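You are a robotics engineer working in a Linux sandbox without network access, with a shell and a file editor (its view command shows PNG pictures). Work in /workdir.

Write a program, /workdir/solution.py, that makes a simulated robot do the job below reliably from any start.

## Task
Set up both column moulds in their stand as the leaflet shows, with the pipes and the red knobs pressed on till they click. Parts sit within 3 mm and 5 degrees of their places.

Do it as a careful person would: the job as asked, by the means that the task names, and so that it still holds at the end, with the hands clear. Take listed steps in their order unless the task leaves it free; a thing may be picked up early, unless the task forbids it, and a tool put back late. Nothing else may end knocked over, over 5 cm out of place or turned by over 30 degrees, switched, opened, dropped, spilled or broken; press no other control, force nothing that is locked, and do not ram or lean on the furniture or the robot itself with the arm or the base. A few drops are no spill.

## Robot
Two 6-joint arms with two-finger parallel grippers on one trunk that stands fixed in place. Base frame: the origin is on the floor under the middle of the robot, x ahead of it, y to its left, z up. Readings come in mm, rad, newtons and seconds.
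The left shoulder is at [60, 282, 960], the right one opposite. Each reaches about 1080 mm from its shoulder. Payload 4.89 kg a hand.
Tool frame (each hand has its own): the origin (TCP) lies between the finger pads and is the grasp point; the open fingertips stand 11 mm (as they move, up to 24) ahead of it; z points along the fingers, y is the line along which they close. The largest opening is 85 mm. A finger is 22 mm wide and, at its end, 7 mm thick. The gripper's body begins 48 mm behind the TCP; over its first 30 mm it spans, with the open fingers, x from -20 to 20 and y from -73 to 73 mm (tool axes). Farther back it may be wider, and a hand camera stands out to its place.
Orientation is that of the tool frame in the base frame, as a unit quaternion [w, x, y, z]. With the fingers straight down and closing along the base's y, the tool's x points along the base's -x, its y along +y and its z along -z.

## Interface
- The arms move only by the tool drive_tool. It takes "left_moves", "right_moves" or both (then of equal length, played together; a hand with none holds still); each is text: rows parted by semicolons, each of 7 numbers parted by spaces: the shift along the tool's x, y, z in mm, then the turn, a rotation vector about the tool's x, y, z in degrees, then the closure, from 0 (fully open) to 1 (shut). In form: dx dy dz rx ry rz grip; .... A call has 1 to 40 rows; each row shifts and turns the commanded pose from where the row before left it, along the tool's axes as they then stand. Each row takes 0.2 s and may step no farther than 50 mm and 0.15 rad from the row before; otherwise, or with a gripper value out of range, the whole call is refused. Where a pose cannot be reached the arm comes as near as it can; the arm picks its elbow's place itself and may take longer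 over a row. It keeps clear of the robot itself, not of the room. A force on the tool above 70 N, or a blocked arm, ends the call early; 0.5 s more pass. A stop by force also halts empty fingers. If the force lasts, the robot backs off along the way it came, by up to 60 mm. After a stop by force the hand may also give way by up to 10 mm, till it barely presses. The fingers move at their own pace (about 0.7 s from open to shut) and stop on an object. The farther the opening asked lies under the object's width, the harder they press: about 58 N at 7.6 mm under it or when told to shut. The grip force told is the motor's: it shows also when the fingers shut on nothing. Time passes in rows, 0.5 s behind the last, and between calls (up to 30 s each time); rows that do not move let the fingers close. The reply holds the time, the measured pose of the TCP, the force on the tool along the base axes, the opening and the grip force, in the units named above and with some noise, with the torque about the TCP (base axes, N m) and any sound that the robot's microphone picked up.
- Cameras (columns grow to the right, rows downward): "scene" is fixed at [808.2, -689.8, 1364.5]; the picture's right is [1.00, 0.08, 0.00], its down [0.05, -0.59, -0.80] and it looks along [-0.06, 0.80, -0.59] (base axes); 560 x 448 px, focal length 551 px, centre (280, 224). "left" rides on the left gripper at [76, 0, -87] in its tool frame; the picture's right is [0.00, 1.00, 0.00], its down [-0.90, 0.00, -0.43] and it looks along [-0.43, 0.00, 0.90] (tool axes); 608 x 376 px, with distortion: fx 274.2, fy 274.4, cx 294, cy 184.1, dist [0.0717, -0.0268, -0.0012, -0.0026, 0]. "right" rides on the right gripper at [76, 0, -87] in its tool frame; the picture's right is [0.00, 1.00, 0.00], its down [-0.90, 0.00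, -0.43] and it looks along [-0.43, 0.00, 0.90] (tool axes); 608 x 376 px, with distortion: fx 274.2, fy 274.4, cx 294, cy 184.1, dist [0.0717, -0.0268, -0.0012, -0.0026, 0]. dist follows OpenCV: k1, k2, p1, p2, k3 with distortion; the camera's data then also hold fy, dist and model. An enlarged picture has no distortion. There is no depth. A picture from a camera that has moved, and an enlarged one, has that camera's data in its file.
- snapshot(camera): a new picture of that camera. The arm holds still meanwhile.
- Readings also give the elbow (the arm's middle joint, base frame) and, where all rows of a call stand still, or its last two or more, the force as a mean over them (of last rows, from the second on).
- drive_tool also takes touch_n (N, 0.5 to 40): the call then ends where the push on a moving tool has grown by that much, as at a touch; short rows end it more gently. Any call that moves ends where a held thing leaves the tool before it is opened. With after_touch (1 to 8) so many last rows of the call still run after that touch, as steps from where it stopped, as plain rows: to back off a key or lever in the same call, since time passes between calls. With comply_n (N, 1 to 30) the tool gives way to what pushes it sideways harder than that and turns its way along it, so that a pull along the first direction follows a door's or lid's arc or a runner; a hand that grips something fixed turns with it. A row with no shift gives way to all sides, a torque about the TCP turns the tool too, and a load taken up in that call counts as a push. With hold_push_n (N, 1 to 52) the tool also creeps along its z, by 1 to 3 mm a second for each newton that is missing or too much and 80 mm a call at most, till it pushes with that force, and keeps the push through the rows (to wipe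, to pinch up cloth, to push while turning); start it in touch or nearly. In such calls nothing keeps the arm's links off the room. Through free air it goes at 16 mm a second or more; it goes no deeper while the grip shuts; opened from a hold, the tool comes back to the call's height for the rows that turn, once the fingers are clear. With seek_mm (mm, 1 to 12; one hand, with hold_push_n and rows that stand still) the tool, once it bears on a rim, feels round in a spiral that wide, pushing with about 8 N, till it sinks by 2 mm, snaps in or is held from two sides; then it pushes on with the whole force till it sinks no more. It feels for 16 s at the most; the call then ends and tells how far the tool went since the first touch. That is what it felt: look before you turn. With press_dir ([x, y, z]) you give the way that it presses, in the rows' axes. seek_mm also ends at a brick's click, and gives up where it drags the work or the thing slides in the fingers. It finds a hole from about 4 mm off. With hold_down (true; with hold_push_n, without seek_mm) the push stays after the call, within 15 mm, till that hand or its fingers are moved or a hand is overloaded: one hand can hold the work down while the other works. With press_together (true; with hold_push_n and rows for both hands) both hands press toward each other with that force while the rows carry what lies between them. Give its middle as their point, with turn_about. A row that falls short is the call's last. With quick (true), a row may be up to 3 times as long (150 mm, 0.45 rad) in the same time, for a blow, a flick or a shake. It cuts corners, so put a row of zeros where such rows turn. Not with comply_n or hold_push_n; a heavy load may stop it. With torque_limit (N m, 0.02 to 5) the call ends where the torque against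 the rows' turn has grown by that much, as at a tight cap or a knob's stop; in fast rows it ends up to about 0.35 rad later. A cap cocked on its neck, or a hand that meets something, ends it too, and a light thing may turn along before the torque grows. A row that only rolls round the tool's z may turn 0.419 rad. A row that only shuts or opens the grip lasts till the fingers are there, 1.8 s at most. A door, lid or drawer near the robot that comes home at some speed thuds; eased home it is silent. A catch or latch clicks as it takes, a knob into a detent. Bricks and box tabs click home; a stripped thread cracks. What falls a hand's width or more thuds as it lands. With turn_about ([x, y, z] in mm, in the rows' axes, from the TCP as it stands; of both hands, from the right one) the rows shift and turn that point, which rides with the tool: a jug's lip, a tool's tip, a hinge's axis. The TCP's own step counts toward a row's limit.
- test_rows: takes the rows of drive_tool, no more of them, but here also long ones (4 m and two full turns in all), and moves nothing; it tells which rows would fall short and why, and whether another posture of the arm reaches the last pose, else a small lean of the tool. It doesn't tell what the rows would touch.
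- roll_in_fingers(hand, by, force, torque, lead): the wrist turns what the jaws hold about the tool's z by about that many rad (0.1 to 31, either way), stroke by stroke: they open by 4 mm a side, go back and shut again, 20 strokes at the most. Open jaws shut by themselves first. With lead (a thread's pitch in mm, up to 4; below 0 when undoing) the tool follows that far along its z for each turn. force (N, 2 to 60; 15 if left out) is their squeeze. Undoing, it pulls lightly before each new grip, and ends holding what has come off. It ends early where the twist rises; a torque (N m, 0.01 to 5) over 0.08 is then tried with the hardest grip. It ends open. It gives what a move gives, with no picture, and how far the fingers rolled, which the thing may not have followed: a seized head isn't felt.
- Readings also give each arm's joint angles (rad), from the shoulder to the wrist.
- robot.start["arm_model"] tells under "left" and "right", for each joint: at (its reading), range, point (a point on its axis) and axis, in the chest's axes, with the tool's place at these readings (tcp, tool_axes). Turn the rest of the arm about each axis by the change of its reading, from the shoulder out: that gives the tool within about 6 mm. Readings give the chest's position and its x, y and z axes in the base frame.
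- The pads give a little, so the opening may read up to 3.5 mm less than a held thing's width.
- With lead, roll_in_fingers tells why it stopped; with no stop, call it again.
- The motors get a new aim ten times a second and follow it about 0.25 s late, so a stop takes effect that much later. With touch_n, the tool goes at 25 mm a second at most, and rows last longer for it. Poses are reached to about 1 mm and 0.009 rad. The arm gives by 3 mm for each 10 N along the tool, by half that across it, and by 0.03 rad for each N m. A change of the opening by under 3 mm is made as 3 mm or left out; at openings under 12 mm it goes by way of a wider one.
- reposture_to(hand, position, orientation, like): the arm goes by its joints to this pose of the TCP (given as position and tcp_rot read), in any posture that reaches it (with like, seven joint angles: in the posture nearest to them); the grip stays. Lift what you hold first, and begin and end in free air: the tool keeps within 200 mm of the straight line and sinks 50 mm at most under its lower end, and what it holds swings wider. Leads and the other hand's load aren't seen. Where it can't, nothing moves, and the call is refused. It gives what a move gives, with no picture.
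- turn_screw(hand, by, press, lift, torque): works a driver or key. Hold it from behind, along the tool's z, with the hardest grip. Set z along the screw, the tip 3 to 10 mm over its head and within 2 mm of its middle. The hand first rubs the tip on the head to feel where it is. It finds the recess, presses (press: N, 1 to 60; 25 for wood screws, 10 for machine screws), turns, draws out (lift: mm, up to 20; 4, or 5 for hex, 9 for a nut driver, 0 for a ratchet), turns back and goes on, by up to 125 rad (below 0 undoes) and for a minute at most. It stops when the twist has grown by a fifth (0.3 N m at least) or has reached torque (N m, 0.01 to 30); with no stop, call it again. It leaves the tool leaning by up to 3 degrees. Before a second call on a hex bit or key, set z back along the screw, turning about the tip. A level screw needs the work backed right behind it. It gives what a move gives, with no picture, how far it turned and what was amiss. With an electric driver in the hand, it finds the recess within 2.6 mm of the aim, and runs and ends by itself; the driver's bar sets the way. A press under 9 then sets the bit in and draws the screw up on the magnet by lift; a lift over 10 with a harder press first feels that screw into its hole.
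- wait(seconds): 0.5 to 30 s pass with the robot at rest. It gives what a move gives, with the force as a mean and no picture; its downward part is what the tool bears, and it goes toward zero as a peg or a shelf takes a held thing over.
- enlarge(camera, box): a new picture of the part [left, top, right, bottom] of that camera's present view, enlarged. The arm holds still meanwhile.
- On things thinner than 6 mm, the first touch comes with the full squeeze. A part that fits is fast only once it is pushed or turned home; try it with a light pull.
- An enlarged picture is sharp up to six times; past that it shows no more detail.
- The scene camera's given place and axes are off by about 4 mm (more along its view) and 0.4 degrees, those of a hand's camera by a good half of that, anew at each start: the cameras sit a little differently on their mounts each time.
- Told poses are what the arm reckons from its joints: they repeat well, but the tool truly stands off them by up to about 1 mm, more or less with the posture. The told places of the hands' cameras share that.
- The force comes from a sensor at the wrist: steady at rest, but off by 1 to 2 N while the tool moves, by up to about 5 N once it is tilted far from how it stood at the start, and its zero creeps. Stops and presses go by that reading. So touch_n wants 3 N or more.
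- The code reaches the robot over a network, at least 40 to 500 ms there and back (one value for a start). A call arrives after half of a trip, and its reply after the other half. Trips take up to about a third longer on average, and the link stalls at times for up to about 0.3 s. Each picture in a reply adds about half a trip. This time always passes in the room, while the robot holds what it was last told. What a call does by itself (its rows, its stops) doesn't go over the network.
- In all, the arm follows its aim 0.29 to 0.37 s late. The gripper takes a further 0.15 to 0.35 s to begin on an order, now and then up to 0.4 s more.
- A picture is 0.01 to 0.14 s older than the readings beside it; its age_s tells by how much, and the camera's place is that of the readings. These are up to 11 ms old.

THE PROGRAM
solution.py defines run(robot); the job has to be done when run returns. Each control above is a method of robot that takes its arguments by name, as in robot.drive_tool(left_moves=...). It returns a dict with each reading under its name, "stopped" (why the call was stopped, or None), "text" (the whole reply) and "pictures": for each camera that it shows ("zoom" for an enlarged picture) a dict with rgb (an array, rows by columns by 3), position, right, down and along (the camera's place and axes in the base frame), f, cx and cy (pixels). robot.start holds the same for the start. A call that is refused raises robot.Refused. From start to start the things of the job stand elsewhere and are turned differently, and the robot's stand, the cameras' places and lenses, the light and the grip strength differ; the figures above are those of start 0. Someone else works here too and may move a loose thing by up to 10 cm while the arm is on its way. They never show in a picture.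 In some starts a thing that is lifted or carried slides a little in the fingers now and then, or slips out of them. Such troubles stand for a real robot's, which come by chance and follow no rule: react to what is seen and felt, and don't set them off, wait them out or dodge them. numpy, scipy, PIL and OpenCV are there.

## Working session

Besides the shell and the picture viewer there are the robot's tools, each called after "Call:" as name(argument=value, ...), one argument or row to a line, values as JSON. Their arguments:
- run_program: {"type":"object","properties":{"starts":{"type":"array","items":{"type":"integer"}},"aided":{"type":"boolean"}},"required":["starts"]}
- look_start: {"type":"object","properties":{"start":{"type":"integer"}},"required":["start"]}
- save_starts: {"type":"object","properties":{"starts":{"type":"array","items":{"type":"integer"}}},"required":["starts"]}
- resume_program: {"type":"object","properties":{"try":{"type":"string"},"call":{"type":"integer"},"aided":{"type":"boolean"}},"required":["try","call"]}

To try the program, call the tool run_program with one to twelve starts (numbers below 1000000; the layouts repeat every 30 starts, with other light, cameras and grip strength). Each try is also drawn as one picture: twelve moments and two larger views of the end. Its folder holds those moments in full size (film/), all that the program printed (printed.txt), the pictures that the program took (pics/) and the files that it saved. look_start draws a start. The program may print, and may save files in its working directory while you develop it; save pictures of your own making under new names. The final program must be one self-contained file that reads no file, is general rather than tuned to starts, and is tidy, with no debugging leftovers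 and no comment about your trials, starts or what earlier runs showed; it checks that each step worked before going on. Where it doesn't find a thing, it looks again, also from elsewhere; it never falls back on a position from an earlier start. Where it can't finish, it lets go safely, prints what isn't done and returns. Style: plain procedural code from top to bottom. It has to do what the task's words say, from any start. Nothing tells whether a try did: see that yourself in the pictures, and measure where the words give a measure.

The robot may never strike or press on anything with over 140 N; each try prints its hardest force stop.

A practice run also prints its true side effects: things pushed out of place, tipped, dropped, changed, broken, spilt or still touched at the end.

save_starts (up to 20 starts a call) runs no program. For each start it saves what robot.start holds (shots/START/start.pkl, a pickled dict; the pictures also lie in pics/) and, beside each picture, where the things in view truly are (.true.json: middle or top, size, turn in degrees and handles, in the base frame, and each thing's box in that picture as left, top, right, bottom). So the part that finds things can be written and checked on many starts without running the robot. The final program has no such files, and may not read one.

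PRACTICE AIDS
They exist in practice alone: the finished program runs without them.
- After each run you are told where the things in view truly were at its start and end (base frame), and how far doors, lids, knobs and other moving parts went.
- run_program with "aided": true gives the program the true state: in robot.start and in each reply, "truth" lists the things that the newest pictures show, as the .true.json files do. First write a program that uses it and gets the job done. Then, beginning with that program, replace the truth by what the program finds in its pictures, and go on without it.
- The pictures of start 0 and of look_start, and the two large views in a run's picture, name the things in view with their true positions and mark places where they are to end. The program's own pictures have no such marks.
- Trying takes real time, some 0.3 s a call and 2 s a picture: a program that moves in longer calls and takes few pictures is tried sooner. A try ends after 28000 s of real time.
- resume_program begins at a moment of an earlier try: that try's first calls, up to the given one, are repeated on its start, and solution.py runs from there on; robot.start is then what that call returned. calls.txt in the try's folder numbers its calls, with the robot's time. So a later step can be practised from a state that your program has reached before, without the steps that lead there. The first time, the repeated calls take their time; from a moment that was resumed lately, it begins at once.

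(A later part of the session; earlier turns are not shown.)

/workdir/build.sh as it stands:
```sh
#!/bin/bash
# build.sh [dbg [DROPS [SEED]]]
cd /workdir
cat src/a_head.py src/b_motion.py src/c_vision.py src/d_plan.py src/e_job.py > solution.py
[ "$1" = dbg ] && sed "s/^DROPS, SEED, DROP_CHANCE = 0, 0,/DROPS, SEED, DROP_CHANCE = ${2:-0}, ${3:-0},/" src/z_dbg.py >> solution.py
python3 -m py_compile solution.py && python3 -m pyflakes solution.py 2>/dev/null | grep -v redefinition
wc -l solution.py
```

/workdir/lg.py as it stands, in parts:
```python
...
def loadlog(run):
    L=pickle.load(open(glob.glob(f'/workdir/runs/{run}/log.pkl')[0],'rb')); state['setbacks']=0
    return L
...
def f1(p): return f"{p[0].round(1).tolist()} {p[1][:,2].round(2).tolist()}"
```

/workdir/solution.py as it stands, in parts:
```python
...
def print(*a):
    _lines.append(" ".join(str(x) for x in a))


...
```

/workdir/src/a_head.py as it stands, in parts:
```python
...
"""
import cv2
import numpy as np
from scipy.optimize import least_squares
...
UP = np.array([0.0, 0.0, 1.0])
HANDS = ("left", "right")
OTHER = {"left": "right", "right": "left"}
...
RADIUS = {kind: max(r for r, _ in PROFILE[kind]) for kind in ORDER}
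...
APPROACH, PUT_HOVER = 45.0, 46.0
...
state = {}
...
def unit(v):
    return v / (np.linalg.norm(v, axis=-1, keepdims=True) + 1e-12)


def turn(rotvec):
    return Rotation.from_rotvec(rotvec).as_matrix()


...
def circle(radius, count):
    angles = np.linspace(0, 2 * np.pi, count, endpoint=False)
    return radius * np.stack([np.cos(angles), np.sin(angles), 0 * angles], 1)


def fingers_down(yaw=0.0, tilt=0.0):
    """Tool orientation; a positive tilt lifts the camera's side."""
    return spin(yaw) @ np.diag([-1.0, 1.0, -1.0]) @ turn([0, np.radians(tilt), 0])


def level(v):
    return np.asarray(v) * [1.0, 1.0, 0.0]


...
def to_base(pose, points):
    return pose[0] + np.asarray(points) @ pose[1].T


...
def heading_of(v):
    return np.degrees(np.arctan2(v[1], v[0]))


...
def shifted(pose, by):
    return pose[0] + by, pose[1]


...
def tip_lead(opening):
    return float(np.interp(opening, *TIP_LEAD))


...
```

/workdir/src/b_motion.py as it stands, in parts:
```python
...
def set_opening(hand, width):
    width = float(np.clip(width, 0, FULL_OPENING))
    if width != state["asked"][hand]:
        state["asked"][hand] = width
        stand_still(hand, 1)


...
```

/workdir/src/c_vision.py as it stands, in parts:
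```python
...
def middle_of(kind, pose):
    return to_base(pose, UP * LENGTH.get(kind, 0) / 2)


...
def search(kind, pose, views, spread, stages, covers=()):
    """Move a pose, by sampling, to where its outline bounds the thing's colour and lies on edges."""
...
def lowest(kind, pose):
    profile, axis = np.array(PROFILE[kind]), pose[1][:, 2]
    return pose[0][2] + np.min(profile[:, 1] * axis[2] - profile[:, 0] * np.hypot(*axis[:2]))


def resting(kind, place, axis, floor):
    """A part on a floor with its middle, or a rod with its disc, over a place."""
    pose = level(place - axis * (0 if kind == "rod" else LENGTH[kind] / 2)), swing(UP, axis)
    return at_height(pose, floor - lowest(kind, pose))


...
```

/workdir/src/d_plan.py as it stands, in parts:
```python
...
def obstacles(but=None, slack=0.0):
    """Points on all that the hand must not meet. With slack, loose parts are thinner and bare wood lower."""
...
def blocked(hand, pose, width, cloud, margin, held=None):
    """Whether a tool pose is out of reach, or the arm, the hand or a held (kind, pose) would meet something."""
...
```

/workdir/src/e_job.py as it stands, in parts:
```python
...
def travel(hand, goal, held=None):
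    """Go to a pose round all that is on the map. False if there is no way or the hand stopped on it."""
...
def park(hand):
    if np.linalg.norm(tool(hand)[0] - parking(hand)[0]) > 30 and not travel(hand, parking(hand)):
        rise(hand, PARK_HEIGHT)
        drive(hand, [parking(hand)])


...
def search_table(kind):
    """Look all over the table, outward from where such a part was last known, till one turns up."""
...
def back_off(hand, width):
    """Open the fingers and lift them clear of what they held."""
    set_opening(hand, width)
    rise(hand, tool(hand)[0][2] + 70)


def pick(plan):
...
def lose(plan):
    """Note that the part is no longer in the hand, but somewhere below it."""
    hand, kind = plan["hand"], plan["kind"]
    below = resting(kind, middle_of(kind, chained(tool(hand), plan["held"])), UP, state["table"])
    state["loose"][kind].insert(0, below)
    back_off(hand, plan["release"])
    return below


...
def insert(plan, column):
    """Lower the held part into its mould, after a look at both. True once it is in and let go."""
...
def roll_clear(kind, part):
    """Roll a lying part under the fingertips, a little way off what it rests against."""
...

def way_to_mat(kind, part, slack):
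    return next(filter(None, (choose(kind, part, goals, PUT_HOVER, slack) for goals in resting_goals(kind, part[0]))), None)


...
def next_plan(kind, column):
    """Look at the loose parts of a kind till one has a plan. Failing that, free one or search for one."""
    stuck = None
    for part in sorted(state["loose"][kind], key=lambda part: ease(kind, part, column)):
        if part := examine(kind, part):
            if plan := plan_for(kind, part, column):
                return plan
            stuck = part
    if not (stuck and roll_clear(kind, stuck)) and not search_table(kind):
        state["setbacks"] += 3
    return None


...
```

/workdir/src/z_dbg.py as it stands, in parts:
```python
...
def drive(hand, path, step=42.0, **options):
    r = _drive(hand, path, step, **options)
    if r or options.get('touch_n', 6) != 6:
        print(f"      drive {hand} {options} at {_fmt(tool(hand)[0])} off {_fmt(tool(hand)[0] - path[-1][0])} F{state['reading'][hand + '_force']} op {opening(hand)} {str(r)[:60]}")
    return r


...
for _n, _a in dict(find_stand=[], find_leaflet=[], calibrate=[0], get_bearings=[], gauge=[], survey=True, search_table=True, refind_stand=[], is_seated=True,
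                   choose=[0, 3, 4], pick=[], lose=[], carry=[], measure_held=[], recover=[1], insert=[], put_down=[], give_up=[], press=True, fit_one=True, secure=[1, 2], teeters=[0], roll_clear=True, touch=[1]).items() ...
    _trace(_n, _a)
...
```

Call:
run_program(
  starts=[130,131,132,133,134,135,136,137],
  aided=true,
)

```text
start 130: the program ran to its end; ended at 986 s after 566 calls; force stops 0; side effects: none; picture: runs/031_start130/film.png
truly, at the start (base frame, mm): column stand middle [401.0, 135.0, 750.0], turned -159.0 degrees; end cup middle [330.0, 421.0, 761.0], turned -77.0 degrees; pull rod middle [420.0, -93.0, 826.0], turned 132.0 degrees; guide lid middle [337.0, -44.0, 758.0], turned 40.0 degrees; end cup middle [335.0, 320.0, 761.0], turned 2.0 degrees; pull rod middle [476.0, -200.0, 826.0], turned -92.0 degrees; guide lid middle [359.0, -168.0, 758.0], turned 85.0 degrees; column pipe middle [440.0, 468.0, 774.0], turned -127.0 degrees; pull knob middle [281.0, -152.0, 760.0], turned -113.0 degrees; column pipe middle [531.0, 327.0, 771.0], turned -58.0 degrees; pull knob middle [303.0, -193.0, 760.0], turned 88.0 degrees; column mould leaflet middle [711.0, 201.0, 873.0], turned -78.0 degrees; face cloth middle [561.0, -457.0, 760.0], its own corners [[580.0, -384.0, 745.0], [505.0, -446.0, 743.0], [539.0, -601.0, 743.0], [657.0, -396.0, 745.0]], 35% lying open; pipe board middle [392.0, 382.0, 744.0], turned -77.0 degrees; rod board middle [393.0, -144.0, 744.0], turned -92.0 degrees
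truly, at the end (base frame, mm): column stand middle [401.0, 135.0, 750.0], turned -159.0 degrees; end cup middle [353.0, 117.0, 760.0], turned -80.0 degrees; pull rod middle [354.0, 117.0, 829.0], turned 132.0 degrees; guide lid middle [354.0, 117.0, 864.0], turned 32.0 degrees; end cup middle [451.0, 153.0, 760.0], turned 4.0 degrees; pull rod middle [450.0, 154.0, 829.0], turned -64.0 degrees; guide lid middle [450.0, 154.0, 864.0], turned 92.0 degrees; column pipe middle [451.0, 153.0, 807.0], turned 161.0 degrees; pull knob middle [354.0, 117.0, 906.0], turned -88.0 degrees; column pipe middle [353.0, 117.0, 807.0], turned 172.0 degrees; pull knob middle [450.0, 154.0, 906.0], turned 95.0 degrees; face cloth middle [561.0, -457.0, 760.0], its own corners [[580.0, -384.0, 745.0], [505.0, -446.0, 743.0], [539.0, -601.0, 743.0], [657.0, -396.0, 745.0]], 35% lying open; pipe board middle [392.0, 382.0, 744.0], turned -77.0 degrees
cpu 84s rss 331 Both moulds are set up. | carry! insert! lose!

start 131: the program ran to its end; ended at 2059 s after 960 calls; force stops 0; side effects: none; picture: runs/031_start131/film.png
truly, at the start (base frame, mm): column stand middle [473.0, 26.0, 750.0], turned -11.0 degrees; end cup middle [354.0, 431.0, 761.0], turned -96.0 degrees; pull rod middle [502.0, -174.0, 826.0], turned 158.0 degrees; guide lid middle [377.0, -139.0, 758.0], turned -87.0 degrees; end cup middle [286.0, 286.0, 760.0], turned 161.0 degrees; pull rod middle [472.0, -238.0, 826.0], turned -87.0 degrees; guide lid middle [293.0, -174.0, 758.0], turned -42.0 degrees; column pipe middle [544.0, 289.0, 765.0], turned 19.0 degrees; pull knob middle [277.0, -53.0, 751.0], turned 4.0 degrees; column pipe middle [417.0, 346.0, 774.0], turned -106.0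 degrees; pull knob middle [299.0, -247.0, 760.0], turned 93.0 degrees; face cloth middle [561.0, -507.0, 760.0], its own corners [[581.0, -433.0, 745.0], [505.0, -496.0, 743.0], [539.0, -650.0, 743.0], [658.0, -446.0, 745.0]], 35% lying open; column mould leaflet middle [723.0, 62.0, 873.0], turned -87.0 degrees; pipe board middle [400.0, 374.0, 744.0], turned -96.0 degrees; rod board middle [384.0, -190.0, 744.0], turned -87.0 degrees
truly, at the end (base frame, mm): column stand middle [473.0, 26.0, 750.0], turned -11.0 degrees; end cup middle [524.0, 16.0, 760.0], turned -148.0 degrees; pull rod middle [423.0, 37.0, 829.0], turned 180.0 degrees; guide lid middle [423.0, 37.0, 864.0], turned -78.0 degrees; end cup middle [422.0, 37.0, 760.0], turned 142.0 degrees; guide lid middle [525.0, 16.0, 864.0], turned -172.0 degrees; column pipe middle [422.0, 37.0, 807.0], turned 9.0 degrees; pull knob middle [525.0, 17.0, 906.0], turned -130.0 degrees; column pipe middle [524.0, 16.0, 807.0], turned 162.0 degrees; pull knob middle [461.0, 23.0, 772.0], turned -125.0 degrees; face cloth middle [561.0, -507.0, 760.0], its own corners [[581.0, -433.0, 745.0], [505.0, -496.0, 743.0], [539.0, -650.0, 743.0], [658.0, -446.0, 745.0]], 35% lying open; pipe board middle [400.0, 374.0, 744.0], turned -96.0 degrees
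cpu 455s rss 339 Not done: knob of mould 2 | carry! insert! is_seated! lose! put_down! roll_clear! search_table!

start 132: the program ran to its end; ended at 926 s after 618 calls; force stops 0; side effects: none; picture: runs/031_start132/film.png
truly, at the start (base frame, mm): column stand middle [405.0, 9.0, 750.0], turned -179.0 degrees; end cup middle [300.0, 382.0, 761.0], turned -88.0 degrees; pull rod middle [503.0, -135.0, 826.0], turned -46.0 degrees; guide lid middle [405.0, -137.0, 758.0], turned -50.0 degrees; end cup middle [287.0, 245.0, 761.0], turned -78.0 degrees; pull rod middle [478.0, -234.0, 826.0], turned -91.0 degrees; guide lid middle [372.0, -259.0, 758.0], turned 68.0 degrees; column pipe middle [395.0, 386.0, 774.0], turned -76.0 degrees; pull knob middle [312.0, -96.0, 760.0], turned -98.0 degrees; column pipe middle [442.0, 250.0, 774.0], turned -99.0 degrees; pull knob middle [305.0, -231.0, 760.0], turned 89.0 degrees; column mould leaflet middle [718.0, -13.0, 873.0], turned -103.0 degrees; face cloth middle [561.0, -507.0, 760.0], its own corners [[581.0, -433.0, 745.0], [505.0, -496.0, 743.0], [539.0, -650.0, 743.0], [658.0, -446.0, 745.0]], 35% lying open; rod board middle [393.0, -180.0, 744.0], turned -91.0 degrees; pipe board middle [354.0, 331.0, 744.0], turned -88.0 degrees
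truly, at the end (base frame, mm): column stand middle [405.0, 9.0, 750.0], turned -179.0 degrees; end cup middle [353.0, 9.0, 760.0], turned -116.0 degrees; pull rod middle [354.0, 10.0, 829.0], turned -37.0 degrees; guide lid middle [353.0, 10.0, 864.0], turned -144.0 degrees; end cup middle [457.0, 10.0, 760.0], turned -62.0 degrees; pull rod middle [458.0, 11.0, 829.0], turned -82.0 degrees; guide lid middle [458.0, 11.0, 864.0], turned 69.0 degrees; column pipe middle [457.0, 10.0, 807.0], turned -112.0 degrees; pull knob middle [354.0, 10.0, 906.0], turned -105.0 degrees; column pipe middle [353.0, 9.0, 807.0], turned 116.0 degrees; pull knob middle [458.0, 11.0, 906.0], turned 87.0 degrees; face cloth middle [561.0, -507.0, 760.0], its own corners [[581.0, -433.0, 745.0], [505.0, -496.0, 743.0], [539.0, -650.0, 743.0], [658.0, -446.0, 745.0]], 35% lying open; pipe board middle [354.0, 331.0, 744.0], turned -88.0 degrees
cpu 117s rss 326 Both moulds are set up. | carry! insert! is_seated! lose! put_down!

start 133: the program ran to its end; ended at 1321 s after 919 calls; force stops 0; side effects: column knob0 on the floor; picture: runs/031_start133/film.png
truly, at the start (base frame, mm): column stand middle [748.0, 65.0, 750.0], turned 112.0 degrees; end cup middle [641.0, 392.0, 761.0], turned -96.0 degrees; pull rod middle [748.0, -127.0, 826.0], turned -83.0 degrees; guide lid middle [646.0, -186.0, 758.0], turned -38.0 degrees; end cup middle [579.0, 317.0, 760.0], turned 108.0 degrees; pull rod middle [761.0, -231.0, 826.0], turned -83.0 degrees; guide lid middle [665.0, -287.0, 758.0], turned -135.0 degrees; column pipe middle [777.0, 413.0, 774.0], turned 83.0 degrees; pull knob middle [618.0, -113.0, 760.0], turned 132.0 degrees; column pipe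 middle [733.0, 329.0, 774.0], turned -11.0 degrees; pull knob middle [589.0, -252.0, 760.0], turned 97.0 degrees; pipe board middle [687.0, 335.0, 744.0], turned -96.0 degrees; rod board middle [670.0, -190.0, 744.0], turned -83.0 degrees
truly, at the end (base frame, mm): column stand middle [748.0, 65.0, 750.0], turned 112.0 degrees; end cup middle [768.0, 18.0, 760.0], turned -102.0 degrees; guide lid middle [769.0, 18.0, 864.0], turned -51.0 degrees; end cup middle [729.0, 113.0, 760.0], turned 125.0 degrees; pull rod middle [769.0, 18.0, 829.0], turned -80.0 degrees; guide lid middle [729.0, 113.0, 864.0], turned -132.0 degrees; column pipe middle [729.0, 113.0, 807.0], turned 154.0 degrees; pull knob middle [515.0, -566.0, 12.0], turned 16.0 degrees; column pipe middle [768.0, 18.0, 807.0], turned 122.0 degrees; pull knob middle [769.0, 18.0, 906.0], turned 96.0 degrees
cpu 159s rss 333 Not done: knob of mould 2 | carry! insert! is_seated! lose! pick! search_table!

start 134: the program ran to its end; ended at 1003 s after 681 calls; force stops 0; side effects: none; picture: runs/031_start134/film.png
truly, at the start (base frame, mm): column stand middle [470.0, 71.0, 750.0], turned 0.0 degrees; end cup middle [344.0, 382.0, 761.0], turned -88.0 degrees; pull rod middle [475.0, -106.0, 826.0], turned 145.0 degrees; guide lid middle [381.0, -92.0, 758.0], turned 26.0 degrees; end cup middle [302.0, 245.0, 761.0], turned 37.0 degrees; pull rod middle [462.0, -244.0, 826.0], turned -95.0 degrees; guide lid middle [383.0, -218.0, 758.0], turned 49.0 degrees; column pipe middle [431.0, 423.0, 774.0], turned -10.0 degrees; pull knob middle [269.0, -84.0, 760.0], turned -49.0 degrees; column pipe middle [459.0, 286.0, 774.0], turned 62.0 degrees; pull knob middle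 [289.0, -230.0, 760.0], turned 85.0 degrees; column mould leaflet middle [709.0, -22.0, 873.0], turned -88.0 degrees; pipe board middle [398.0, 331.0, 744.0], turned -88.0 degrees; face cloth middle [561.0, -507.0, 760.0], its own corners [[580.0, -434.0, 745.0], [505.0, -496.0, 743.0], [539.0, -651.0, 743.0], [657.0, -446.0, 745.0]], 35% lying open; rod board middle [381.0, -185.0, 744.0], turned -95.0 degrees
truly, at the end (base frame, mm): column stand middle [470.0, 71.0, 750.0], turned 0.0 degrees; end cup middle [418.0, 71.0, 760.0], turned -96.0 degrees; pull rod middle [419.0, 72.0, 829.0], turned 154.0 degrees; guide lid middle [419.0, 72.0, 864.0], turned 31.0 degrees; end cup middle [522.0, 71.0, 760.0], turned 37.0 degrees; pull rod middle [523.0, 70.0, 829.0], turned -90.0 degrees; guide lid middle [522.0, 70.0, 864.0], turned 51.0 degrees; column pipe middle [418.0, 71.0, 807.0], turned 146.0 degrees; pull knob middle [523.0, 70.0, 906.0], turned -34.0 degrees; column pipe middle [522.0, 71.0, 807.0], turned 69.0 degrees; pull knob middle [419.0, 72.0, 906.0], turned 125.0 degrees; face cloth middle [561.0, -507.0, 760.0], its own corners [[580.0, -434.0, 745.0], [505.0, -496.0, 743.0], [539.0, -651.0, 743.0], [657.0, -446.0, 745.0]], 35% lying open; pipe board middle [398.0, 331.0, 744.0], turned -88.0 degrees
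cpu 122s rss 331 Both moulds are set up. | NOROUTE carry! insert! is_seated! lose! pick! put_down!

start 135: the program ran to its end; ended at 822 s after 556 calls; force stops 0; side effects: none; picture: runs/031_start135/film.png
truly, at the start (base frame, mm): column stand middle [428.0, 76.0, 750.0], turned 125.0 degrees; end cup middle [364.0, 397.0, 761.0], turned -104.0 degrees; pull rod middle [506.0, -137.0, 826.0], turned -10.0 degrees; guide lid middle [398.0, -196.0, 758.0], turned 45.0 degrees; end cup middle [346.0, 323.0, 761.0], turned 162.0 degrees; pull rod middle [481.0, -284.0, 826.0], turned -88.0 degrees; guide lid middle [391.0, -286.0, 758.0], turned -88.0 degrees; column pipe middle [498.0, 391.0, 774.0], turned -16.0 degrees; pull knob middle [328.0, -225.0, 760.0], turned -58.0 degrees; column pipe middle [470.0, 237.0, 774.0], turned -88.0 degrees; pull knob middle [308.0, -288.0, 760.0], turned 92.0 degrees; column mould leaflet middle [710.0, 41.0, 873.0], turned -103.0 degrees; rod board middle [394.0, -234.0, 744.0], turned -88.0 degrees; face cloth middle [561.0, -507.0, 760.0], its own corners [[580.0, -434.0, 745.0], [505.0, -496.0, 743.0], [539.0, -651.0, 743.0], [657.0, -446.0, 745.0]], 35% lying open; pipe board middle [402.0, 334.0, 744.0], turned -104.0 degrees
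truly, at the end (base frame, mm): column stand middle [428.0, 76.0, 750.0], turned 125.0 degrees; end cup middle [399.0, 120.0, 760.0], turned -133.0 degrees; pull rod middle [400.0, 120.0, 829.0], turned 5.0 degrees; guide lid middle [400.0, 119.0, 864.0], turned 62.0 degrees; end cup middle [458.0, 34.0, 760.0], turned 123.0 degrees; pull rod middle [458.0, 35.0, 829.0], turned -88.0 degrees; guide lid middle [458.0, 34.0, 864.0], turned -73.0 degrees; column pipe middle [399.0, 120.0, 807.0], turned 111.0 degrees; pull knob middle [458.0, 35.0, 906.0], turned -69.0 degrees; column pipe middle [458.0, 34.0, 807.0], turned 161.0 degrees; pull knob middle [400.0, 120.0, 906.0], turned 1.0 degrees; face cloth middle [561.0, -507.0, 760.0], its own corners [[580.0, -434.0, 745.0], [505.0, -496.0, 743.0], [539.0, -651.0, 743.0], [657.0, -446.0, 745.0]], 35% lying open; pipe board middle [402.0, 334.0, 744.0], turned -104.0 degrees
cpu 94s rss 327 Both moulds are set up. | carry! insert! lose!

start 136: the program ran to its end; ended at 1002 s after 709 calls; force stops 0; side effects: none; picture: runs/031_start136/film.png
truly, at the start (base frame, mm): column stand middle [468.0, 80.0, 750.0], turned 25.0 degrees; end cup middle [300.0, 433.0, 761.0], turned -87.0 degrees; pull rod middle [470.0, -84.0, 826.0], turned -86.0 degrees; guide lid middle [257.0, -130.0, 757.0], turned 154.0 degrees; end cup middle [322.0, 341.0, 761.0], turned 100.0 degrees; pull rod middle [476.0, -188.0, 826.0], turned -86.0 degrees; guide lid middle [386.0, -193.0, 758.0], turned -86.0 degrees; column pipe middle [439.0, 440.0, 774.0], turned -111.0 degrees; pull knob middle [478.0, -136.0, 760.0], turned -68.0 degrees; column pipe middle [418.0, 345.0, 774.0], turned 178.0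 degrees; pull knob middle [303.0, -198.0, 760.0], turned 94.0 degrees; column mould leaflet middle [710.0, 86.0, 873.0], turned -87.0 degrees; face cloth middle [561.0, -457.0, 760.0], its own corners [[581.0, -383.0, 745.0], [505.0, -446.0, 743.0], [539.0, -600.0, 743.0], [658.0, -396.0, 745.0]], 35% lying open; pipe board middle [354.0, 383.0, 744.0], turned -87.0 degrees; rod board middle [388.0, -141.0, 744.0], turned -86.0 degrees
truly, at the end (base frame, mm): column stand middle [468.0, 80.0, 750.0], turned 25.0 degrees; end cup middle [516.0, 103.0, 760.0], turned -109.0 degrees; pull rod middle [423.0, 59.0, 829.0], turned -87.0 degrees; guide lid middle [422.0, 58.0, 864.0], turned 134.0 degrees; end cup middle [422.0, 58.0, 760.0], turned 71.0 degrees; pull rod middle [516.0, 104.0, 829.0], turned -72.0 degrees; guide lid middle [516.0, 104.0, 864.0], turned -30.0 degrees; column pipe middle [422.0, 58.0, 807.0], turned 146.0 degrees; pull knob middle [423.0, 59.0, 906.0], turned -55.0 degrees; column pipe middle [516.0, 103.0, 807.0], turned -170.0 degrees; pull knob middle [516.0, 104.0, 906.0], turned 97.0 degrees; face cloth middle [561.0, -457.0, 760.0], its own corners [[581.0, -383.0, 745.0], [505.0, -446.0, 743.0], [539.0, -600.0, 743.0], [658.0, -396.0, 745.0]], 35% lying open; pipe board middle [354.0, 383.0, 744.0], turned -87.0 degrees
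cpu 156s rss 332 Both moulds are set up. | NOREACH carry! insert! is_seated! lose! pick!

start 137: the program ran to its end; ended at 1155 s after 657 calls; force stops 0; side effects: none; picture: runs/031_start137/film.png
truly, at the start (base frame, mm): column stand middle [405.0, 53.0, 750.0], turned 92.0 degrees; end cup middle [329.0, 401.0, 761.0], turned -104.0 degrees; pull rod middle [461.0, -162.0, 826.0], turned 27.0 degrees; guide lid middle [389.0, -125.0, 758.0], turned -91.0 degrees; end cup middle [288.0, 245.0, 759.0], turned 81.0 degrees; pull rod middle [477.0, -231.0, 826.0], turned -91.0 degrees; guide lid middle [387.0, -229.0, 758.0], turned -91.0 degrees; column pipe middle [434.0, 333.0, 774.0], turned -133.0 degrees; pull knob middle [232.0, -217.0, 754.0], turned 50.0 degrees; column pipe middle [431.0, 259.0, 774.0], turned -121.0 degrees; pull knob middle [304.0, -228.0, 760.0], turned 89.0 degrees; face cloth middle [561.0, -507.0, 760.0], its own corners [[580.0, -434.0, 745.0], [505.0, -496.0, 743.0], [539.0, -651.0, 743.0], [657.0, -446.0, 745.0]], 35% lying open; column mould leaflet middle [708.0, -24.0, 873.0], turned -92.0 degrees; rod board middle [393.0, -178.0, 744.0], turned -91.0 degrees; pipe board middle [367.0, 339.0, 744.0], turned -104.0 degrees
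truly, at the end (base frame, mm): column stand middle [405.0, 53.0, 750.0], turned 92.0 degrees; end cup middle [407.0, 2.0, 760.0], turned -148.0 degrees; pull rod middle [404.0, 107.0, 829.0], turned -66.0 degrees; guide lid middle [403.0, 107.0, 864.0], turned -32.0 degrees; end cup middle [403.0, 106.0, 760.0], turned 19.0 degrees; pull rod middle [408.0, 3.0, 829.0], turned -92.0 degrees; guide lid middle [407.0, 3.0, 864.0], turned -104.0 degrees; column pipe middle [403.0, 106.0, 807.0], turned 115.0 degrees; pull knob middle [404.0, 107.0, 906.0], turned 19.0 degrees; column pipe middle [407.0, 2.0, 807.0], turned 145.0 degrees; pull knob middle [408.0, 3.0, 906.0], turned 78.0 degrees; face cloth middle [562.0, -508.0, 760.0], its own corners [[580.0, -432.0, 747.0], [505.0, -496.0, 743.0], [539.0, -651.0, 743.0], [657.0, -446.0, 745.0]], 35% lying open; pipe board middle [367.0, 339.0, 744.0], turned -104.0 degrees
cpu 113s rss 333 Both moulds are set up. | NOREACH carry! insert! lose! measure_held! put_down!
```

```bash
cd /workdir; grep -c "STACK cup True" runs/031_*/trace.txt | tr '\n' ' '; echo; awk '/INJECT/{n++} n>=2' runs/031_start131/trace.txt | grep -v "NOROUTE\|#" | cut -c1-200 | sed -n 1,75p
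```

```text
runs/031_start130/trace.txt:1 runs/031_start131/trace.txt:1 runs/031_start132/trace.txt:1 runs/031_start133/trace.txt:1 runs/031_start134/trace.txt:1 runs/031_start135/trace.txt:1 runs/031_start136/trace.txt:1 runs/031_start137/trace.txt:1 
      INJECT 4
      drive right {} at [410.8,-97.6,862.2] off [-112.8,-114.7,-168.0] F[0.1, -0.4, -1.3] op 47.6 stopped in row 0 (test hand): the held thing left the tool (
850   carry() -> False [0s]
850  insert() -> False [0s]
854   lose() -> <[411.0,-97.6,739.7] z[0.0,0.0,1.0]> [0s]
854  recover(0) -> None [0s]
854 fit_one(lid,0) -> None [13s]
864  survey(lid,[423.3,-171.5,758.6],0) -> [<[424.9,-173.1,749.2] z[0.0,-0.0,1.0]>,<[388.0,-132.4,748.9] z[-0.0,-0.0,1.0]>] [6s]
864  choose(lid,150.00,0.00) -> plan(right lid c2.6 w74.0 g<[425.0,-173.2,775.3] z[-0.0,0.0,-1.0]> held<[0.0,0.0,26.1] z[0.0,0.0,-1.0]> put<[523.6,17.1,880.2] z[-0.0,0.0,-1.0]>) [0s]
887  pick() -> True [0s]
893   carry() -> True [0s]
893   measure_held() -> True [0s]
      drive right {'touch_n': 4} at [524.7,16.8,881.3] off [0.0,-0.0,4.2] F[0.4, -0.2, 0.0] op 55.2 stopped in row 5 (right hand): the force on the tool changed
920  insert() -> True [0s]
929   is_seated(right,lid,0) -> True [0s]
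929  secure(lid,0) -> None [0s]
929 fit_one(lid,0) -> None [8s]
939  survey(lid,[388.0,-132.5,757.9],0) -> [<[387.8,-131.5,749.5] z[-0.0,-0.0,1.0]>] [6s]
939  choose(lid,150.00,0.00) -> plan(right lid c2.4 w74.0 g<[387.8,-131.5,775.5] z[0.0,0.0,-1.0]> held<[0.0,-0.0,26.1] z[0.0,-0.0,-1.0]> put<[421.8,37.9,880.1] z[0.0,0.0,-1.0]>) [0s]
962  pick() -> True [0s]
967   carry() -> True [0s]
967   measure_held() -> True [0s]
      drive right {'touch_n': 4} at [422.8,37.7,882.1] off [0.6,0.5,4.1] F[0.7, -0.4, 0.2] op 56.0 stopped in row 5 (right hand): the force on the tool changed
997  insert() -> True [0s]
1007   is_seated(right,lid,1) -> True [0s]
1007  secure(lid,1) -> None [0s]
1007 fit_one(lid,1) -> None [7s]
1019  survey(knob,[299.1,-245.6,760.0],0) -> [<[299.3,-245.0,749.5] z[-0.0,0.0,1.0]>] [1s]
1019  choose(knob,62.00,0.00) -> plan(right knob c1.6 w42.0 g<[300.6,-244.2,778.2] z[-0.08,-0.04,-1.0]> held<[-1.0,0.0,28.8] z[0.09,0.0,-1.0]> put<[525.4,17.8,922.9] z[-0.08,-0.04,-1.0]>) [0s]
1038  pick() -> True [0s]
      INJECT 20
      drive right {} at [524.9,18.2,984.9] off [-0.5,0.4,0.0] F[0.5, -0.4, -0.9] op 15.3 stopped in row 0 (test hand): the held thing left the tool (
1047   carry() -> False [0s]
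1047  insert() -> False [0s]
1051   lose() -> <[524.1,17.7,739.7] z[0.0,0.0,1.0]> [0s]
1083   is_seated(right,knob,0) -> False [1s]
1083  recover(0) -> None [1s]
1083 fit_one(knob,0) -> None [3s]
1105  survey(knob,[524.1,17.7,750.7],0) -> [<[452.0,27.4,771.7] z[0.91,-0.41,0.06]>] [4s]
1118  survey(knob,[462.0,22.9,772.4],0) -> [<[472.6,18.0,772.6] z[-0.9,0.44,-0.07]>] [4s]
1118  choose(knob,62.00,0.00) -> None [2s]
1118  choose(knob,46.00,0.00) -> None [2s]
1118  choose(knob,46.00,0.00) -> None [2s]
1118  choose(knob,46.00,0.00) -> None [2s]
1118  choose(knob,62.00,5.00) -> None [2s]
1118  choose(knob,46.00,5.00) -> None [2s]
1118  choose(knob,46.00,5.00) -> None [2s]
1118  choose(knob,46.00,5.00) -> None [2s]
1154  survey(knob,[277.0,-51.6,751.5],0) -> [<[276.9,-51.2,761.5] z[0.0,-0.0,-1.0]>] [3s]
1154  choose(knob,62.00,0.00) -> None [1s]
1154  choose(knob,46.00,0.00) -> None [1s]
1154  choose(knob,46.00,0.00) -> plan(right knob c36.9 w42.0 g<[280.2,-32.8,764.0] z[-0.14,-0.81,-0.57]> held<[8.6,-0.0,16.8] z[-0.82,0.0,0.57]> put<[460.4,219.6,772.4] z[0.55,-0.15,-0.82]>) [0s]
1180  pick() -> True [0s]
1188   carry() -> True [0s]
1188   measure_held() -> True [0s]
      drive right {'touch_n': 4} at [459.3,220.5,772.4] off [-1.0,0.9,7.7] F[0.1, -2.2, -1.1] op 22.8 stopped in row 33 (right hand): the force on the tool change
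1200  put_down() -> True [0s]
1200 fit_one(knob,0) -> None [37s]
1219  survey(knob,[473.0,218.1,752.4],0) -> [<[462.4,218.7,752.0] z[0.96,-0.26,-0.01]>] [5s]
1219  choose(knob,62.00,0.00) -> plan(left knob c10.8 w42.0 g<[486.8,212.0,767.2] z[-0.63,0.17,-0.76]> held<[9.2,-0.0,28.0] z[-0.77,-0.0,-0.64]> put<[510.0,24.7,919.2] z[0.66,-0.38,-0.64]>) [0s]
1242  pick() -> True [0s]
1248   carry() -> True [0s]
1248   measure_held() -> True [0s]
      drive left {'touch_n': 4} at [510.2,24.3,921.5] off [-0.0,-0.4,5.5] F[2.8, -1.4, 3.3] op 23.7 stopped in row 14 (left hand): the force on the tool changed
1268  insert() -> True [0s]
      drive left {'touch_n': 5} at [525.9,17.1,942.1] off [0.7,0.1,11.8] F[-0.9, 0.1, 1.5] op 0.0 stopped in row 15 (left hand): the force on the tool changed
1281    touch([525.2,17.0,916.1]) -> left [0s]
       1286.6 heard: snap
      drive left {} at [525.6,17.3,979.3] off [-1.0,0.5,-11.8] F[-0.6, 0.4, 0.2] op 2.0 stopped in row 3 (left hand): the held thing left the tool; 
1290   press(left,knob,0,[15,24,32,39,45,51]) -> None [0s]
1300   is_seated(left,knob,0) -> True [0s]
1300  secure(knob,0) -> None [0s]
1300 fit_one(knob,0) -> None [8s]
1312  survey(knob,[462.8,22.8,771.8],0) -> [<[452.7,27.6,770.8] z[0.9,-0.43,0.04]>] [7s]
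1312  choose(knob,62.00,0.00) -> None [2s]
```

```bash
cd /workdir; grep -n "INJECT\|thud\|lose(" runs/031_start133/trace.txt; tac runs/031_start133/trace.txt | awk '{print} /INJECT/{exit}' | tac | grep -v "NOROUTE\|#" | cut -c1-200 | sed -n 1,30p
```

```text
15:       162.4 heard: thud
19:165   lose() -> <[768.4,17.2,740.1] z[0.0,0.0,1.0]> [0s]
167:      INJECT 8
171:651   lose() -> <[734.3,-77.9,740.1] z[0.0,0.0,1.0]> [0s]
178:      INJECT 32
188:691   lose() -> <[769.6,17.2,740.1] z[0.0,0.0,1.0]> [0s]
246:      INJECT 7
250:867   lose() -> <[702.0,61.2,740.1] z[0.0,0.0,1.0]> [0s]
      INJECT 7
      drive right {} at [701.7,61.0,938.0] off [-25.6,-52.3,-47.3] F[0.0, 0.0, 0.0] op 15.1 stopped in row 0 (test hand): the held thing left the tool (
864   carry() -> False [0s]
864  insert() -> False [0s]
867   lose() -> <[702.0,61.2,740.1] z[0.0,0.0,1.0]> [0s]
889   is_seated(right,knob,1) -> False [1s]
889  recover(1) -> None [1s]
889 fit_one(knob,1) -> None [2s]
906  survey(knob,[702.0,61.2,751.1],0) -> [] [0s]
913  survey(knob,[702.0,61.2,751.1],True) -> [] [1s]
1106  search_table(knob) -> False [23s]
1106 fit_one(knob,1) -> None [31s]
1123  survey(knob,[702.0,61.2,751.1],0) -> [] [0s]
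1128  survey(knob,[702.0,61.2,751.1],True) -> [] [0s]
1317  search_table(knob) -> False [22s]
Not done: knob of mould 21317 fit_one(knob,1) -> None [30s]
```

```bash
cd /workdir; ./build.sh; python3 - <<'EOF'
import re,ast
s=open('solution.py').read(); t=ast.parse(s)
names=[]
for n in t.body:
    if isinstance(n,ast.FunctionDef): names.append(n.name)
    elif isinstance(n,ast.Assign):
        for x in n.targets:
            names+= [e.id for e in ast.walk(x) if isinstance(e,ast.Name)]
for n in names:
    c=len(re.findall(r'\b'+n+r'\b',s))
    if c<2: print('unused',n)
print(max(len(l) for l in s.split('\n')), sum(len(l)>120 for l in s.split('\n')))
EOF
head -12 runs/031_start130/calls.txt; grep -c . runs/031_start130/calls.txt; grep -i "left the\|held" runs/031_start130/calls.txt | head; for r in 016 018 023 025 026 029 030 031; do grep -h "left the tool" runs/${r}_*/trace.txt | grep -v "test hand" | grep -v "op [0-3]\.[0-9] stopped in row [0-4] " | wc -l; done
```

```text
1698 solution.py
138 29
1 1.5 s drive_tool
2 3.3 s drive_tool
3 3.7 s test_rows
4 6.7 s drive_tool
5 7.0 s test_rows
6 10.2 s drive_tool
7 10.5 s test_rows
8 12.9 s drive_tool
9 13.2 s enlarge
10 13.7 s enlarge
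11 14.2 s test_rows
12 17.0 s drive_tool
566
8
14
13
6
4
15
5
1
```

```bash
cd /workdir; python3 - <<'EOF'
import glob,re
for f in sorted(glob.glob('runs/0[123]*_start*/trace.txt')):
    L=open(f).read().split('\n'); kind=None; ev=[]; last=''
    for i,l in enumerate(L):
        m=re.search(r'choose\((\w+),',l)
        if m: kind=m.group(1)
        if 'pick() -> True' in l: held=True
        if 'left the tool' in l and 'test hand' not in l and not any('snap' in x for x in L[max(0,i-2):i]):
            m=re.search(r'at \[(.*?)\].*op ([\d.]+)',l)
            if m: ev.append(f"{kind}@{float(m.group(1).split(',')[2]):.0f}")
    if ev: print(f.split('/')[1], ev, L[-1][:30])
EOF
```

```text
015_start5 ['rod@1034'] Not done: rod of mould 2, lid 
016_start5 ['cup@809', 'rod@1064'] Both moulds are set up.
016_start8 ['rod@1042'] Both moulds are set up.
018_start2 ['cup@834', 'pipe@845'] Not done: pipe of mould 1, rod
018_start6 ['cup@806', 'lid@982'] Not done: lid of mould 2, knob
019_start2 ['pipe@907', 'pipe@910', 'pipe@911'] Not sure: the pipe of mould 2 
020_start33 ['lid@1030'] Both moulds are set up.
022_start31 ['knob@806'] Both moulds are set up.
023_start60 ['pipe@877', 'pipe@877', 'pipe@876'] Both moulds are set up.
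025_start62 ['pipe@883', 'rod@1008'] Both moulds are set up.
025_start73 ['pipe@861'] Both moulds are set up.
025_start74 ['pipe@814', 'rod@1036', 'rod@898'] Both moulds are set up.
026_start91 ['lid@873'] Both moulds are set up.
026_start94 ['rod@1037'] Both moulds are set up.
026_start95 ['pipe@818', 'lid@918'] Both moulds are set up.
027_start93 ['lid@804'] Not done: lid of mould 1, knob
029_start100 ['pipe@869', 'pipe@871', 'pipe@870', 'pipe@870', 'pipe@876'] Not done: pipe of mould 1, rod
029_start104 ['pipe@885', 'pipe@873', 'pipe@876', 'pipe@851', 'pipe@874', 'pipe@871', 'pipe@876'] Not done: pipe of mould 1, rod
029_start105 ['pipe@898'] Not done: pipe of mould 2, rod
029_start120 ['pipe@869', 'pipe@996'] Not done: pipe of mould 2, rod
030_start100 ['cup@842'] Not done: cup of mould 1, pipe
030_start102 ['cup@892', 'knob@998'] Both moulds are set up.
030_start105 ['pipe@836', 'knob@802'] Both moulds are set up.
031_start133 ['cup@892'] Not done: knob of mould 2
```

```bash
cd /workdir; cat mkresume.py; cat lg.py | head -40; grep -n "survey(knob\|roll_clear\|search_table" runs/031_start131/trace.txt | cut -c1-160 | tail -22
```

```text
# mkresume.py RUN [find index] : debug build that goes on with build() from a logged state
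import sys,pickle,base64,os,numpy as np
os.system('./build.sh dbg')
L=pickle.load(open(f'runs/{sys.argv[1]}/log.pkl','rb'))
st=L['finds'][int(sys.argv[2])]['state'] if len(sys.argv)>2 else L['state']
s0=pickle.load(open('shots/0/start.pkl','rb'))
pics={h:{**{k:s0['pictures'][h][k] for k in('f','cx','cy')},'rgb':np.zeros((376,608,0))} for h in('left','right')}
blob=base64.b64encode(pickle.dumps((st,pics,{k:s0[k] for k in('arm_model','chest position')}))).decode()
open('solution.py','a').write(f'''

import base64
_st, _pics, _more = pickle.loads(base64.b64decode("{blob}"))
_run2 = run


def get_bearings():
    state.update({{k: v for k, v in _st.items() if k != "aim"}})
    return True


def steady_pipes():
    pass


def run(robot):
    robot.start["pictures"] = _pics
    robot.start.update(_more)
    _run2(robot)
''')
# helpers for logged runs
from off import *
import pickle,glob
def loadlog(run):
    L=pickle.load(open(glob.glob(f'/workdir/runs/{run}/log.pkl')[0],'rb')); state['setbacks']=0
    return L
def pix(v): return v['rgb'] if v['rgb'].ndim==3 else cv2.imdecode(v['rgb'],1)
def lviews(L,ids):
    return [{**L['views'][i],'rgb':pix(L['views'][i]).astype(np.float32)} for i in ids]
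def restore(rec):
    state.update(rec['state'])
def f1(p): return f"{p[0].round(1).tolist()} {p[1][:,2].round(2).tolist()}"
294:1410  search_table(knob) -> True [34s]
296:1431  survey(knob,[463.5,22.3,770.0],1) -> [] [2s]
297:1443  survey(knob,[463.5,22.3,770.0],True) -> [<[452.2,27.7,772.4] z[0.9,-0.43,-0.01]>] [6s]
308:1443  roll_clear(knob,<[452.2,27.7,772.4] z[0.9,-0.43,-0.01]>) -> False [0s]
309:1495   survey(knob,[532.6,9.2,889.1],1) -> [<[452.2,27.3,770.2] z[0.9,-0.43,0.04]>] [13s]
310:1517   survey(knob,[462.1,22.6,770.7],1) -> [] [6s]
311:1534   survey(knob,[462.1,22.6,770.7],True) -> [] [7s]
312:1574   survey(knob,[461.2,23.3,773.8],1) -> [<[457.6,12.3,770.6] z[0.39,0.88,0.28]>] [7s]
313:1574  search_table(knob) -> True [49s]
315:1594  survey(knob,[461.9,22.0,773.7],0) -> [<[468.7,26.1,760.8] z[-0.46,-0.35,0.82]>] [7s]
324:1594  roll_clear(knob,<[468.7,26.1,760.8] z[-0.46,-0.35,0.82]>) -> False [0s]
325:1856  search_table(knob) -> False [30s]
327:1876  survey(knob,[463.6,22.3,769.8],0) -> [<[472.5,18.0,773.1] z[-0.9,0.44,-0.08]>] [4s]
338:1876  roll_clear(knob,<[472.5,18.0,773.1] z[-0.9,0.44,-0.08]>) -> False [0s]
339:1921   survey(knob,[532.3,9.5,889.3],0) -> [<[451.8,27.2,771.3] z[0.91,-0.42,0.04]>] [11s]
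340:1942   survey(knob,[461.8,22.6,771.8],0) -> [<[473.5,17.1,772.6] z[-0.85,0.48,-0.21]>] [5s]
341:1942  search_table(knob) -> True [27s]
343:1958  survey(knob,[464.1,22.4,770.2],1) -> [] [6s]
344:1974  survey(knob,[464.1,22.4,770.2],True) -> [] [5s]
345:2036   survey(knob,[461.9,23.5,771.3],1) -> [] [2s]
346:2048   survey(knob,[461.9,23.5,771.3],True) -> [<[471.8,17.7,772.6] z[-0.9,0.43,0.03]>] [4s]
347:2048  search_table(knob) -> True [27s]
```

View /workdir/runs/031_start131/film.png

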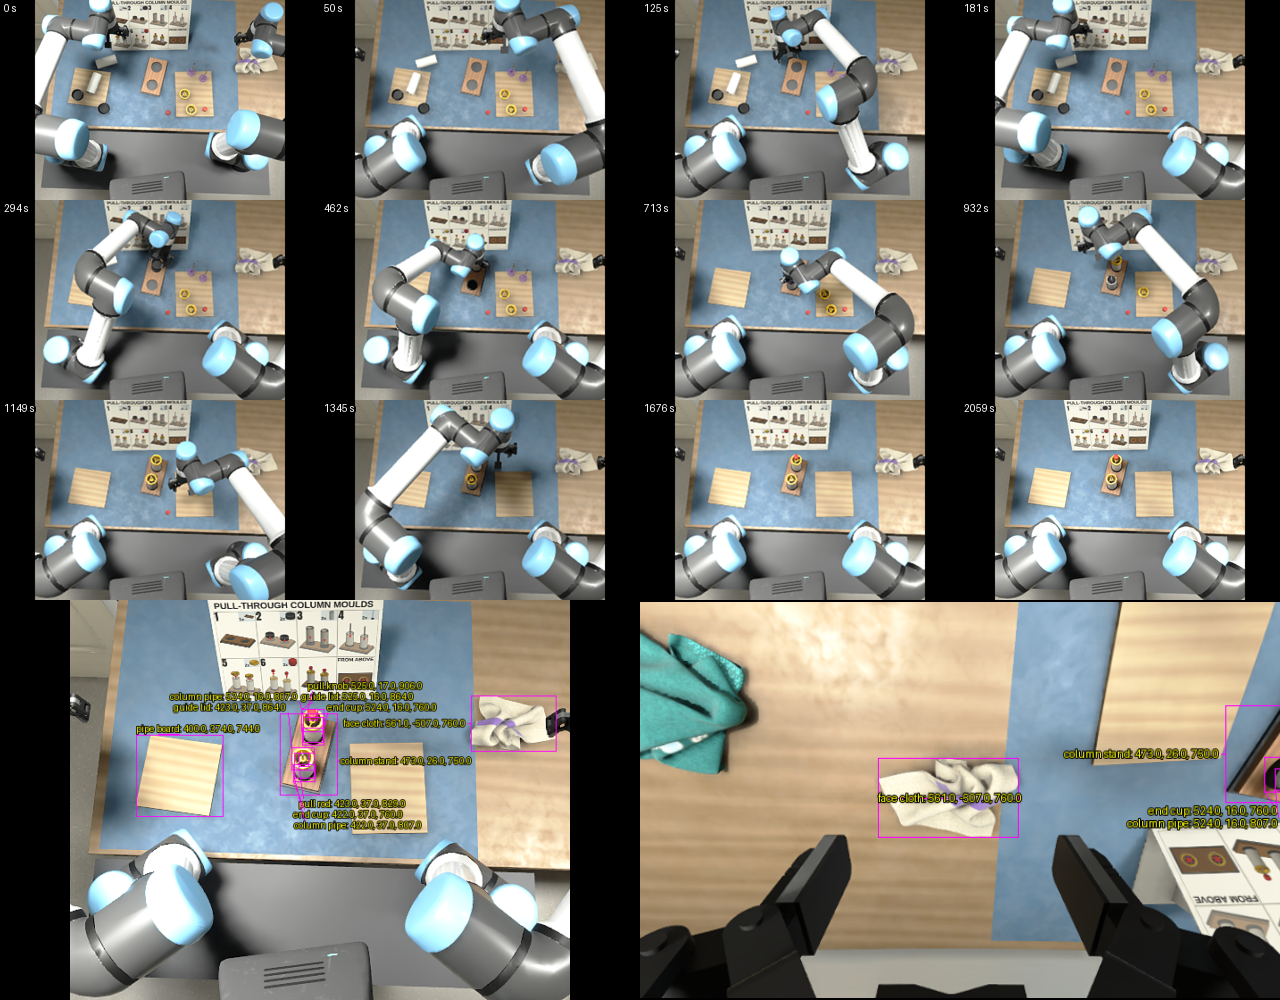

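```bash
cd /workdir; python3 - <<'EOF'
p='src/e_job.py'; s=open(p).read()
old='''def way_to_mat(kind, part, slack):'''
new='''def shoves(kind, part):
    """Free strokes of the shut fingers' side against a part, as (length, hand, first pose, way)."""
    middle, cloud, around = middle_of(kind, part), obstacles(part), obstacles()
    walls = cKDTree(cloud[cloud[:, 2] > lowest(kind, part) + 5])
    for away in circle(1.0, 36):
        if walls.query(middle + np.outer([10, 20, 35, 50], away))[0].min() < RADIUS[kind] - 3:
            continue
        for hand, side, tilt in itertools.product(HANDS, (90, -90), np.radians([0, 30, 45, 55])):
            rotation = turn(np.cross(away, UP) * tilt) @ fingers_down(heading_of(away) + side)
            tip = level(middle - (RADIUS[kind] + 16) * away) + (lowest(kind, part) + 4 + 9 * np.sin(tilt)) * UP
            first, length = (tip - tip_lead(3.0) * rotation[:, 2], rotation), 0
            if not any(blocked(hand, shifted(first, -back * rotation[:, 2]), 3.0, around, 1.0) for back in (0, 20, APPROACH)):
                while length < 60 and not blocked(hand, shifted(first, (length + 3) * away), 3.0, cloud, 1.0):
                    length += 3
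                yield length, hand, first, away


def shove_clear(kind, part):
    """Push a part gently out of a corner that no grip can reach into."""
    for length, hand, first, away in sorted(shoves(kind, part), key=lambda shove: -shove[0])[:8]:
        before = shifted(first, -APPROACH * first[1][:, 2])
        park(OTHER[hand])
        set_opening(hand, 3.0)
        if length > 18 and travel(hand, before):
            drive(hand, [first, shifted(first, length * away)], step=5, touch_n=5)
            drive(hand, [first, before], step=10)
            return True
    return False


def way_to_mat(kind, part, slack):'''
assert old in s; s=s.replace(old,new)
old='''    if not (stuck and roll_clear(kind, stuck)) and not search_table(kind):'''
new='''    freed = stuck and (roll_clear(kind, stuck) or shove_clear(kind, stuck))
    if not freed and not search_table(kind):'''
assert old in s; s=s.replace(old,new)
old='''    state["loose"][kind].insert(0, below)
    back_off(hand, plan["release"])
    return below'''
new='''    state["loose"][kind].insert(0, below)
    print(f"A {kind} slipped out of the {hand} hand.")
    back_off(hand, plan["release"])
    return below'''
assert old in s; s=s.replace(old,new)
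open(p,'w').write(s)
p='src/a_head.py'; s=open(p).read()
s=s.replace('import cv2\nimport numpy','import itertools\n\nimport cv2\nimport numpy'); open(p,'w').write(s)
p='src/z_dbg.py'; s=open(p).read()
s=s.replace('roll_clear=True,','roll_clear=True, shove_clear=True,'); open(p,'w').write(s)
EOF
./build.sh; head -20 off.py
cat > t31.py <<'EOF'
from lg import *
import time
L=loadlog('031_start131'); state.update(L['state'])
state['asked']={h:85 for h in HANDS}
for dx,dy in ((-12,-5),(0,0),(0,10),(8,-14)):
    part=resting('knob',to_base(state['stand'],[dx,dy,0]),unit(state['stand'][1]@[1,0.3,0]),state['stand'][0][2])
    state['loose']['knob']=[part]
    t=time.time(); r=sorted(shoves('knob',part),key=lambda s:-s[0])
    print(dx,dy,len(r),f'{time.time()-t:.1f}s',[(a,h,f1(p),round(heading_of(w))) for a,h,p,w in r[:3]])
EOF
python3 t31.py
```

```text
1732 solution.py
# offline helpers
import sys,time,numpy as np,cv2
from PIL import Image
import os
src=''.join(open('/workdir/src/'+f).read() for f in('a_head.py','b_motion.py','c_vision.py','d_plan.py','e_job.py') if os.path.exists('/workdir/src/'+f))
exec(compile(src,'sol','exec'),globals())
from dataset import load
sheet_=sheet
def mk(v):
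    h=v['hand']; q=Rotation.from_matrix(v['tools'][h][1]).as_quat()
    state['reading']={h+'_position':v['tools'][h][0],h+'_tcp_rot':[q[3],*q[:3]],h+'_opening':v['open'][h]}
    w=make_view(h,v['pic']); w['tag']=v['tag']; return w
def reset():
    state.update(mount={h:np.zeros(6) for h in HANDS},cast={h:0. for h in HANDS},leaflet=None,table=740.)
def draw(view,items,scale=1):
    im=np.ascontiguousarray(cv2.resize(view['rgb'].astype(np.uint8),None,fx=scale,fy=scale,interpolation=cv2.INTER_CUBIC))
    for kind,pose in items:
        P=(flat_outline(kind,pose) if kind not in ORDER else part_outline(kind,pose,camera(view)[0]))[0]
        ok=in_sight(view,P)
        for p,o in zip(project(view,P)[0],ok):
-12 -5 52 1.6s [(30, 'left', '[486.4, 76.4, 784.3] [-0.0, -0.82, -0.57]', -90), (30, 'right', '[486.4, 76.4, 784.3] [-0.0, -0.82, -0.57]', -90), (30, 'right', '[486.4, 76.4, 784.3] [-0.0, -0.82, -0.57]', -90)]
0 0 78 2.7s [(45, 'left', '[465.3, -21.0, 784.3] [0.14, 0.81, -0.57]', 80), (45, 'left', '[465.3, -21.0, 784.3] [0.14, 0.81, -0.57]', 80), (45, 'right', '[465.3, -21.0, 784.3] [0.14, 0.81, -0.57]', 80)]
0 10 89 3.4s [(57, 'left', '[463.4, -30.8, 784.3] [0.14, 0.81, -0.57]', 80), (57, 'left', '[463.4, -30.8, 784.3] [0.14, 0.81, -0.57]', 80), (57, 'right', '[463.4, -30.8, 784.3] [0.14, 0.81, -0.57]', 80)]
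8 -14 72 2.2s [(42, 'left', '[492.4, 82.7, 784.3] [-0.41, -0.71, -0.57]', -120), (42, 'left', '[492.4, 82.7, 784.3] [-0.41, -0.71, -0.57]', -120), (42, 'left', '[484.8, 86.2, 784.3] [-0.28, -0.77, -0.57]', -110)]
```

```bash
cd /workdir; python3 mkresume.py 031_start131; tail -3 runs/031_start131/calls.txt
```

```text
1910 solution.py
958 2049.4 s enlarge
959 2054.5 s test_rows
960 2058.4 s drive_tool
```

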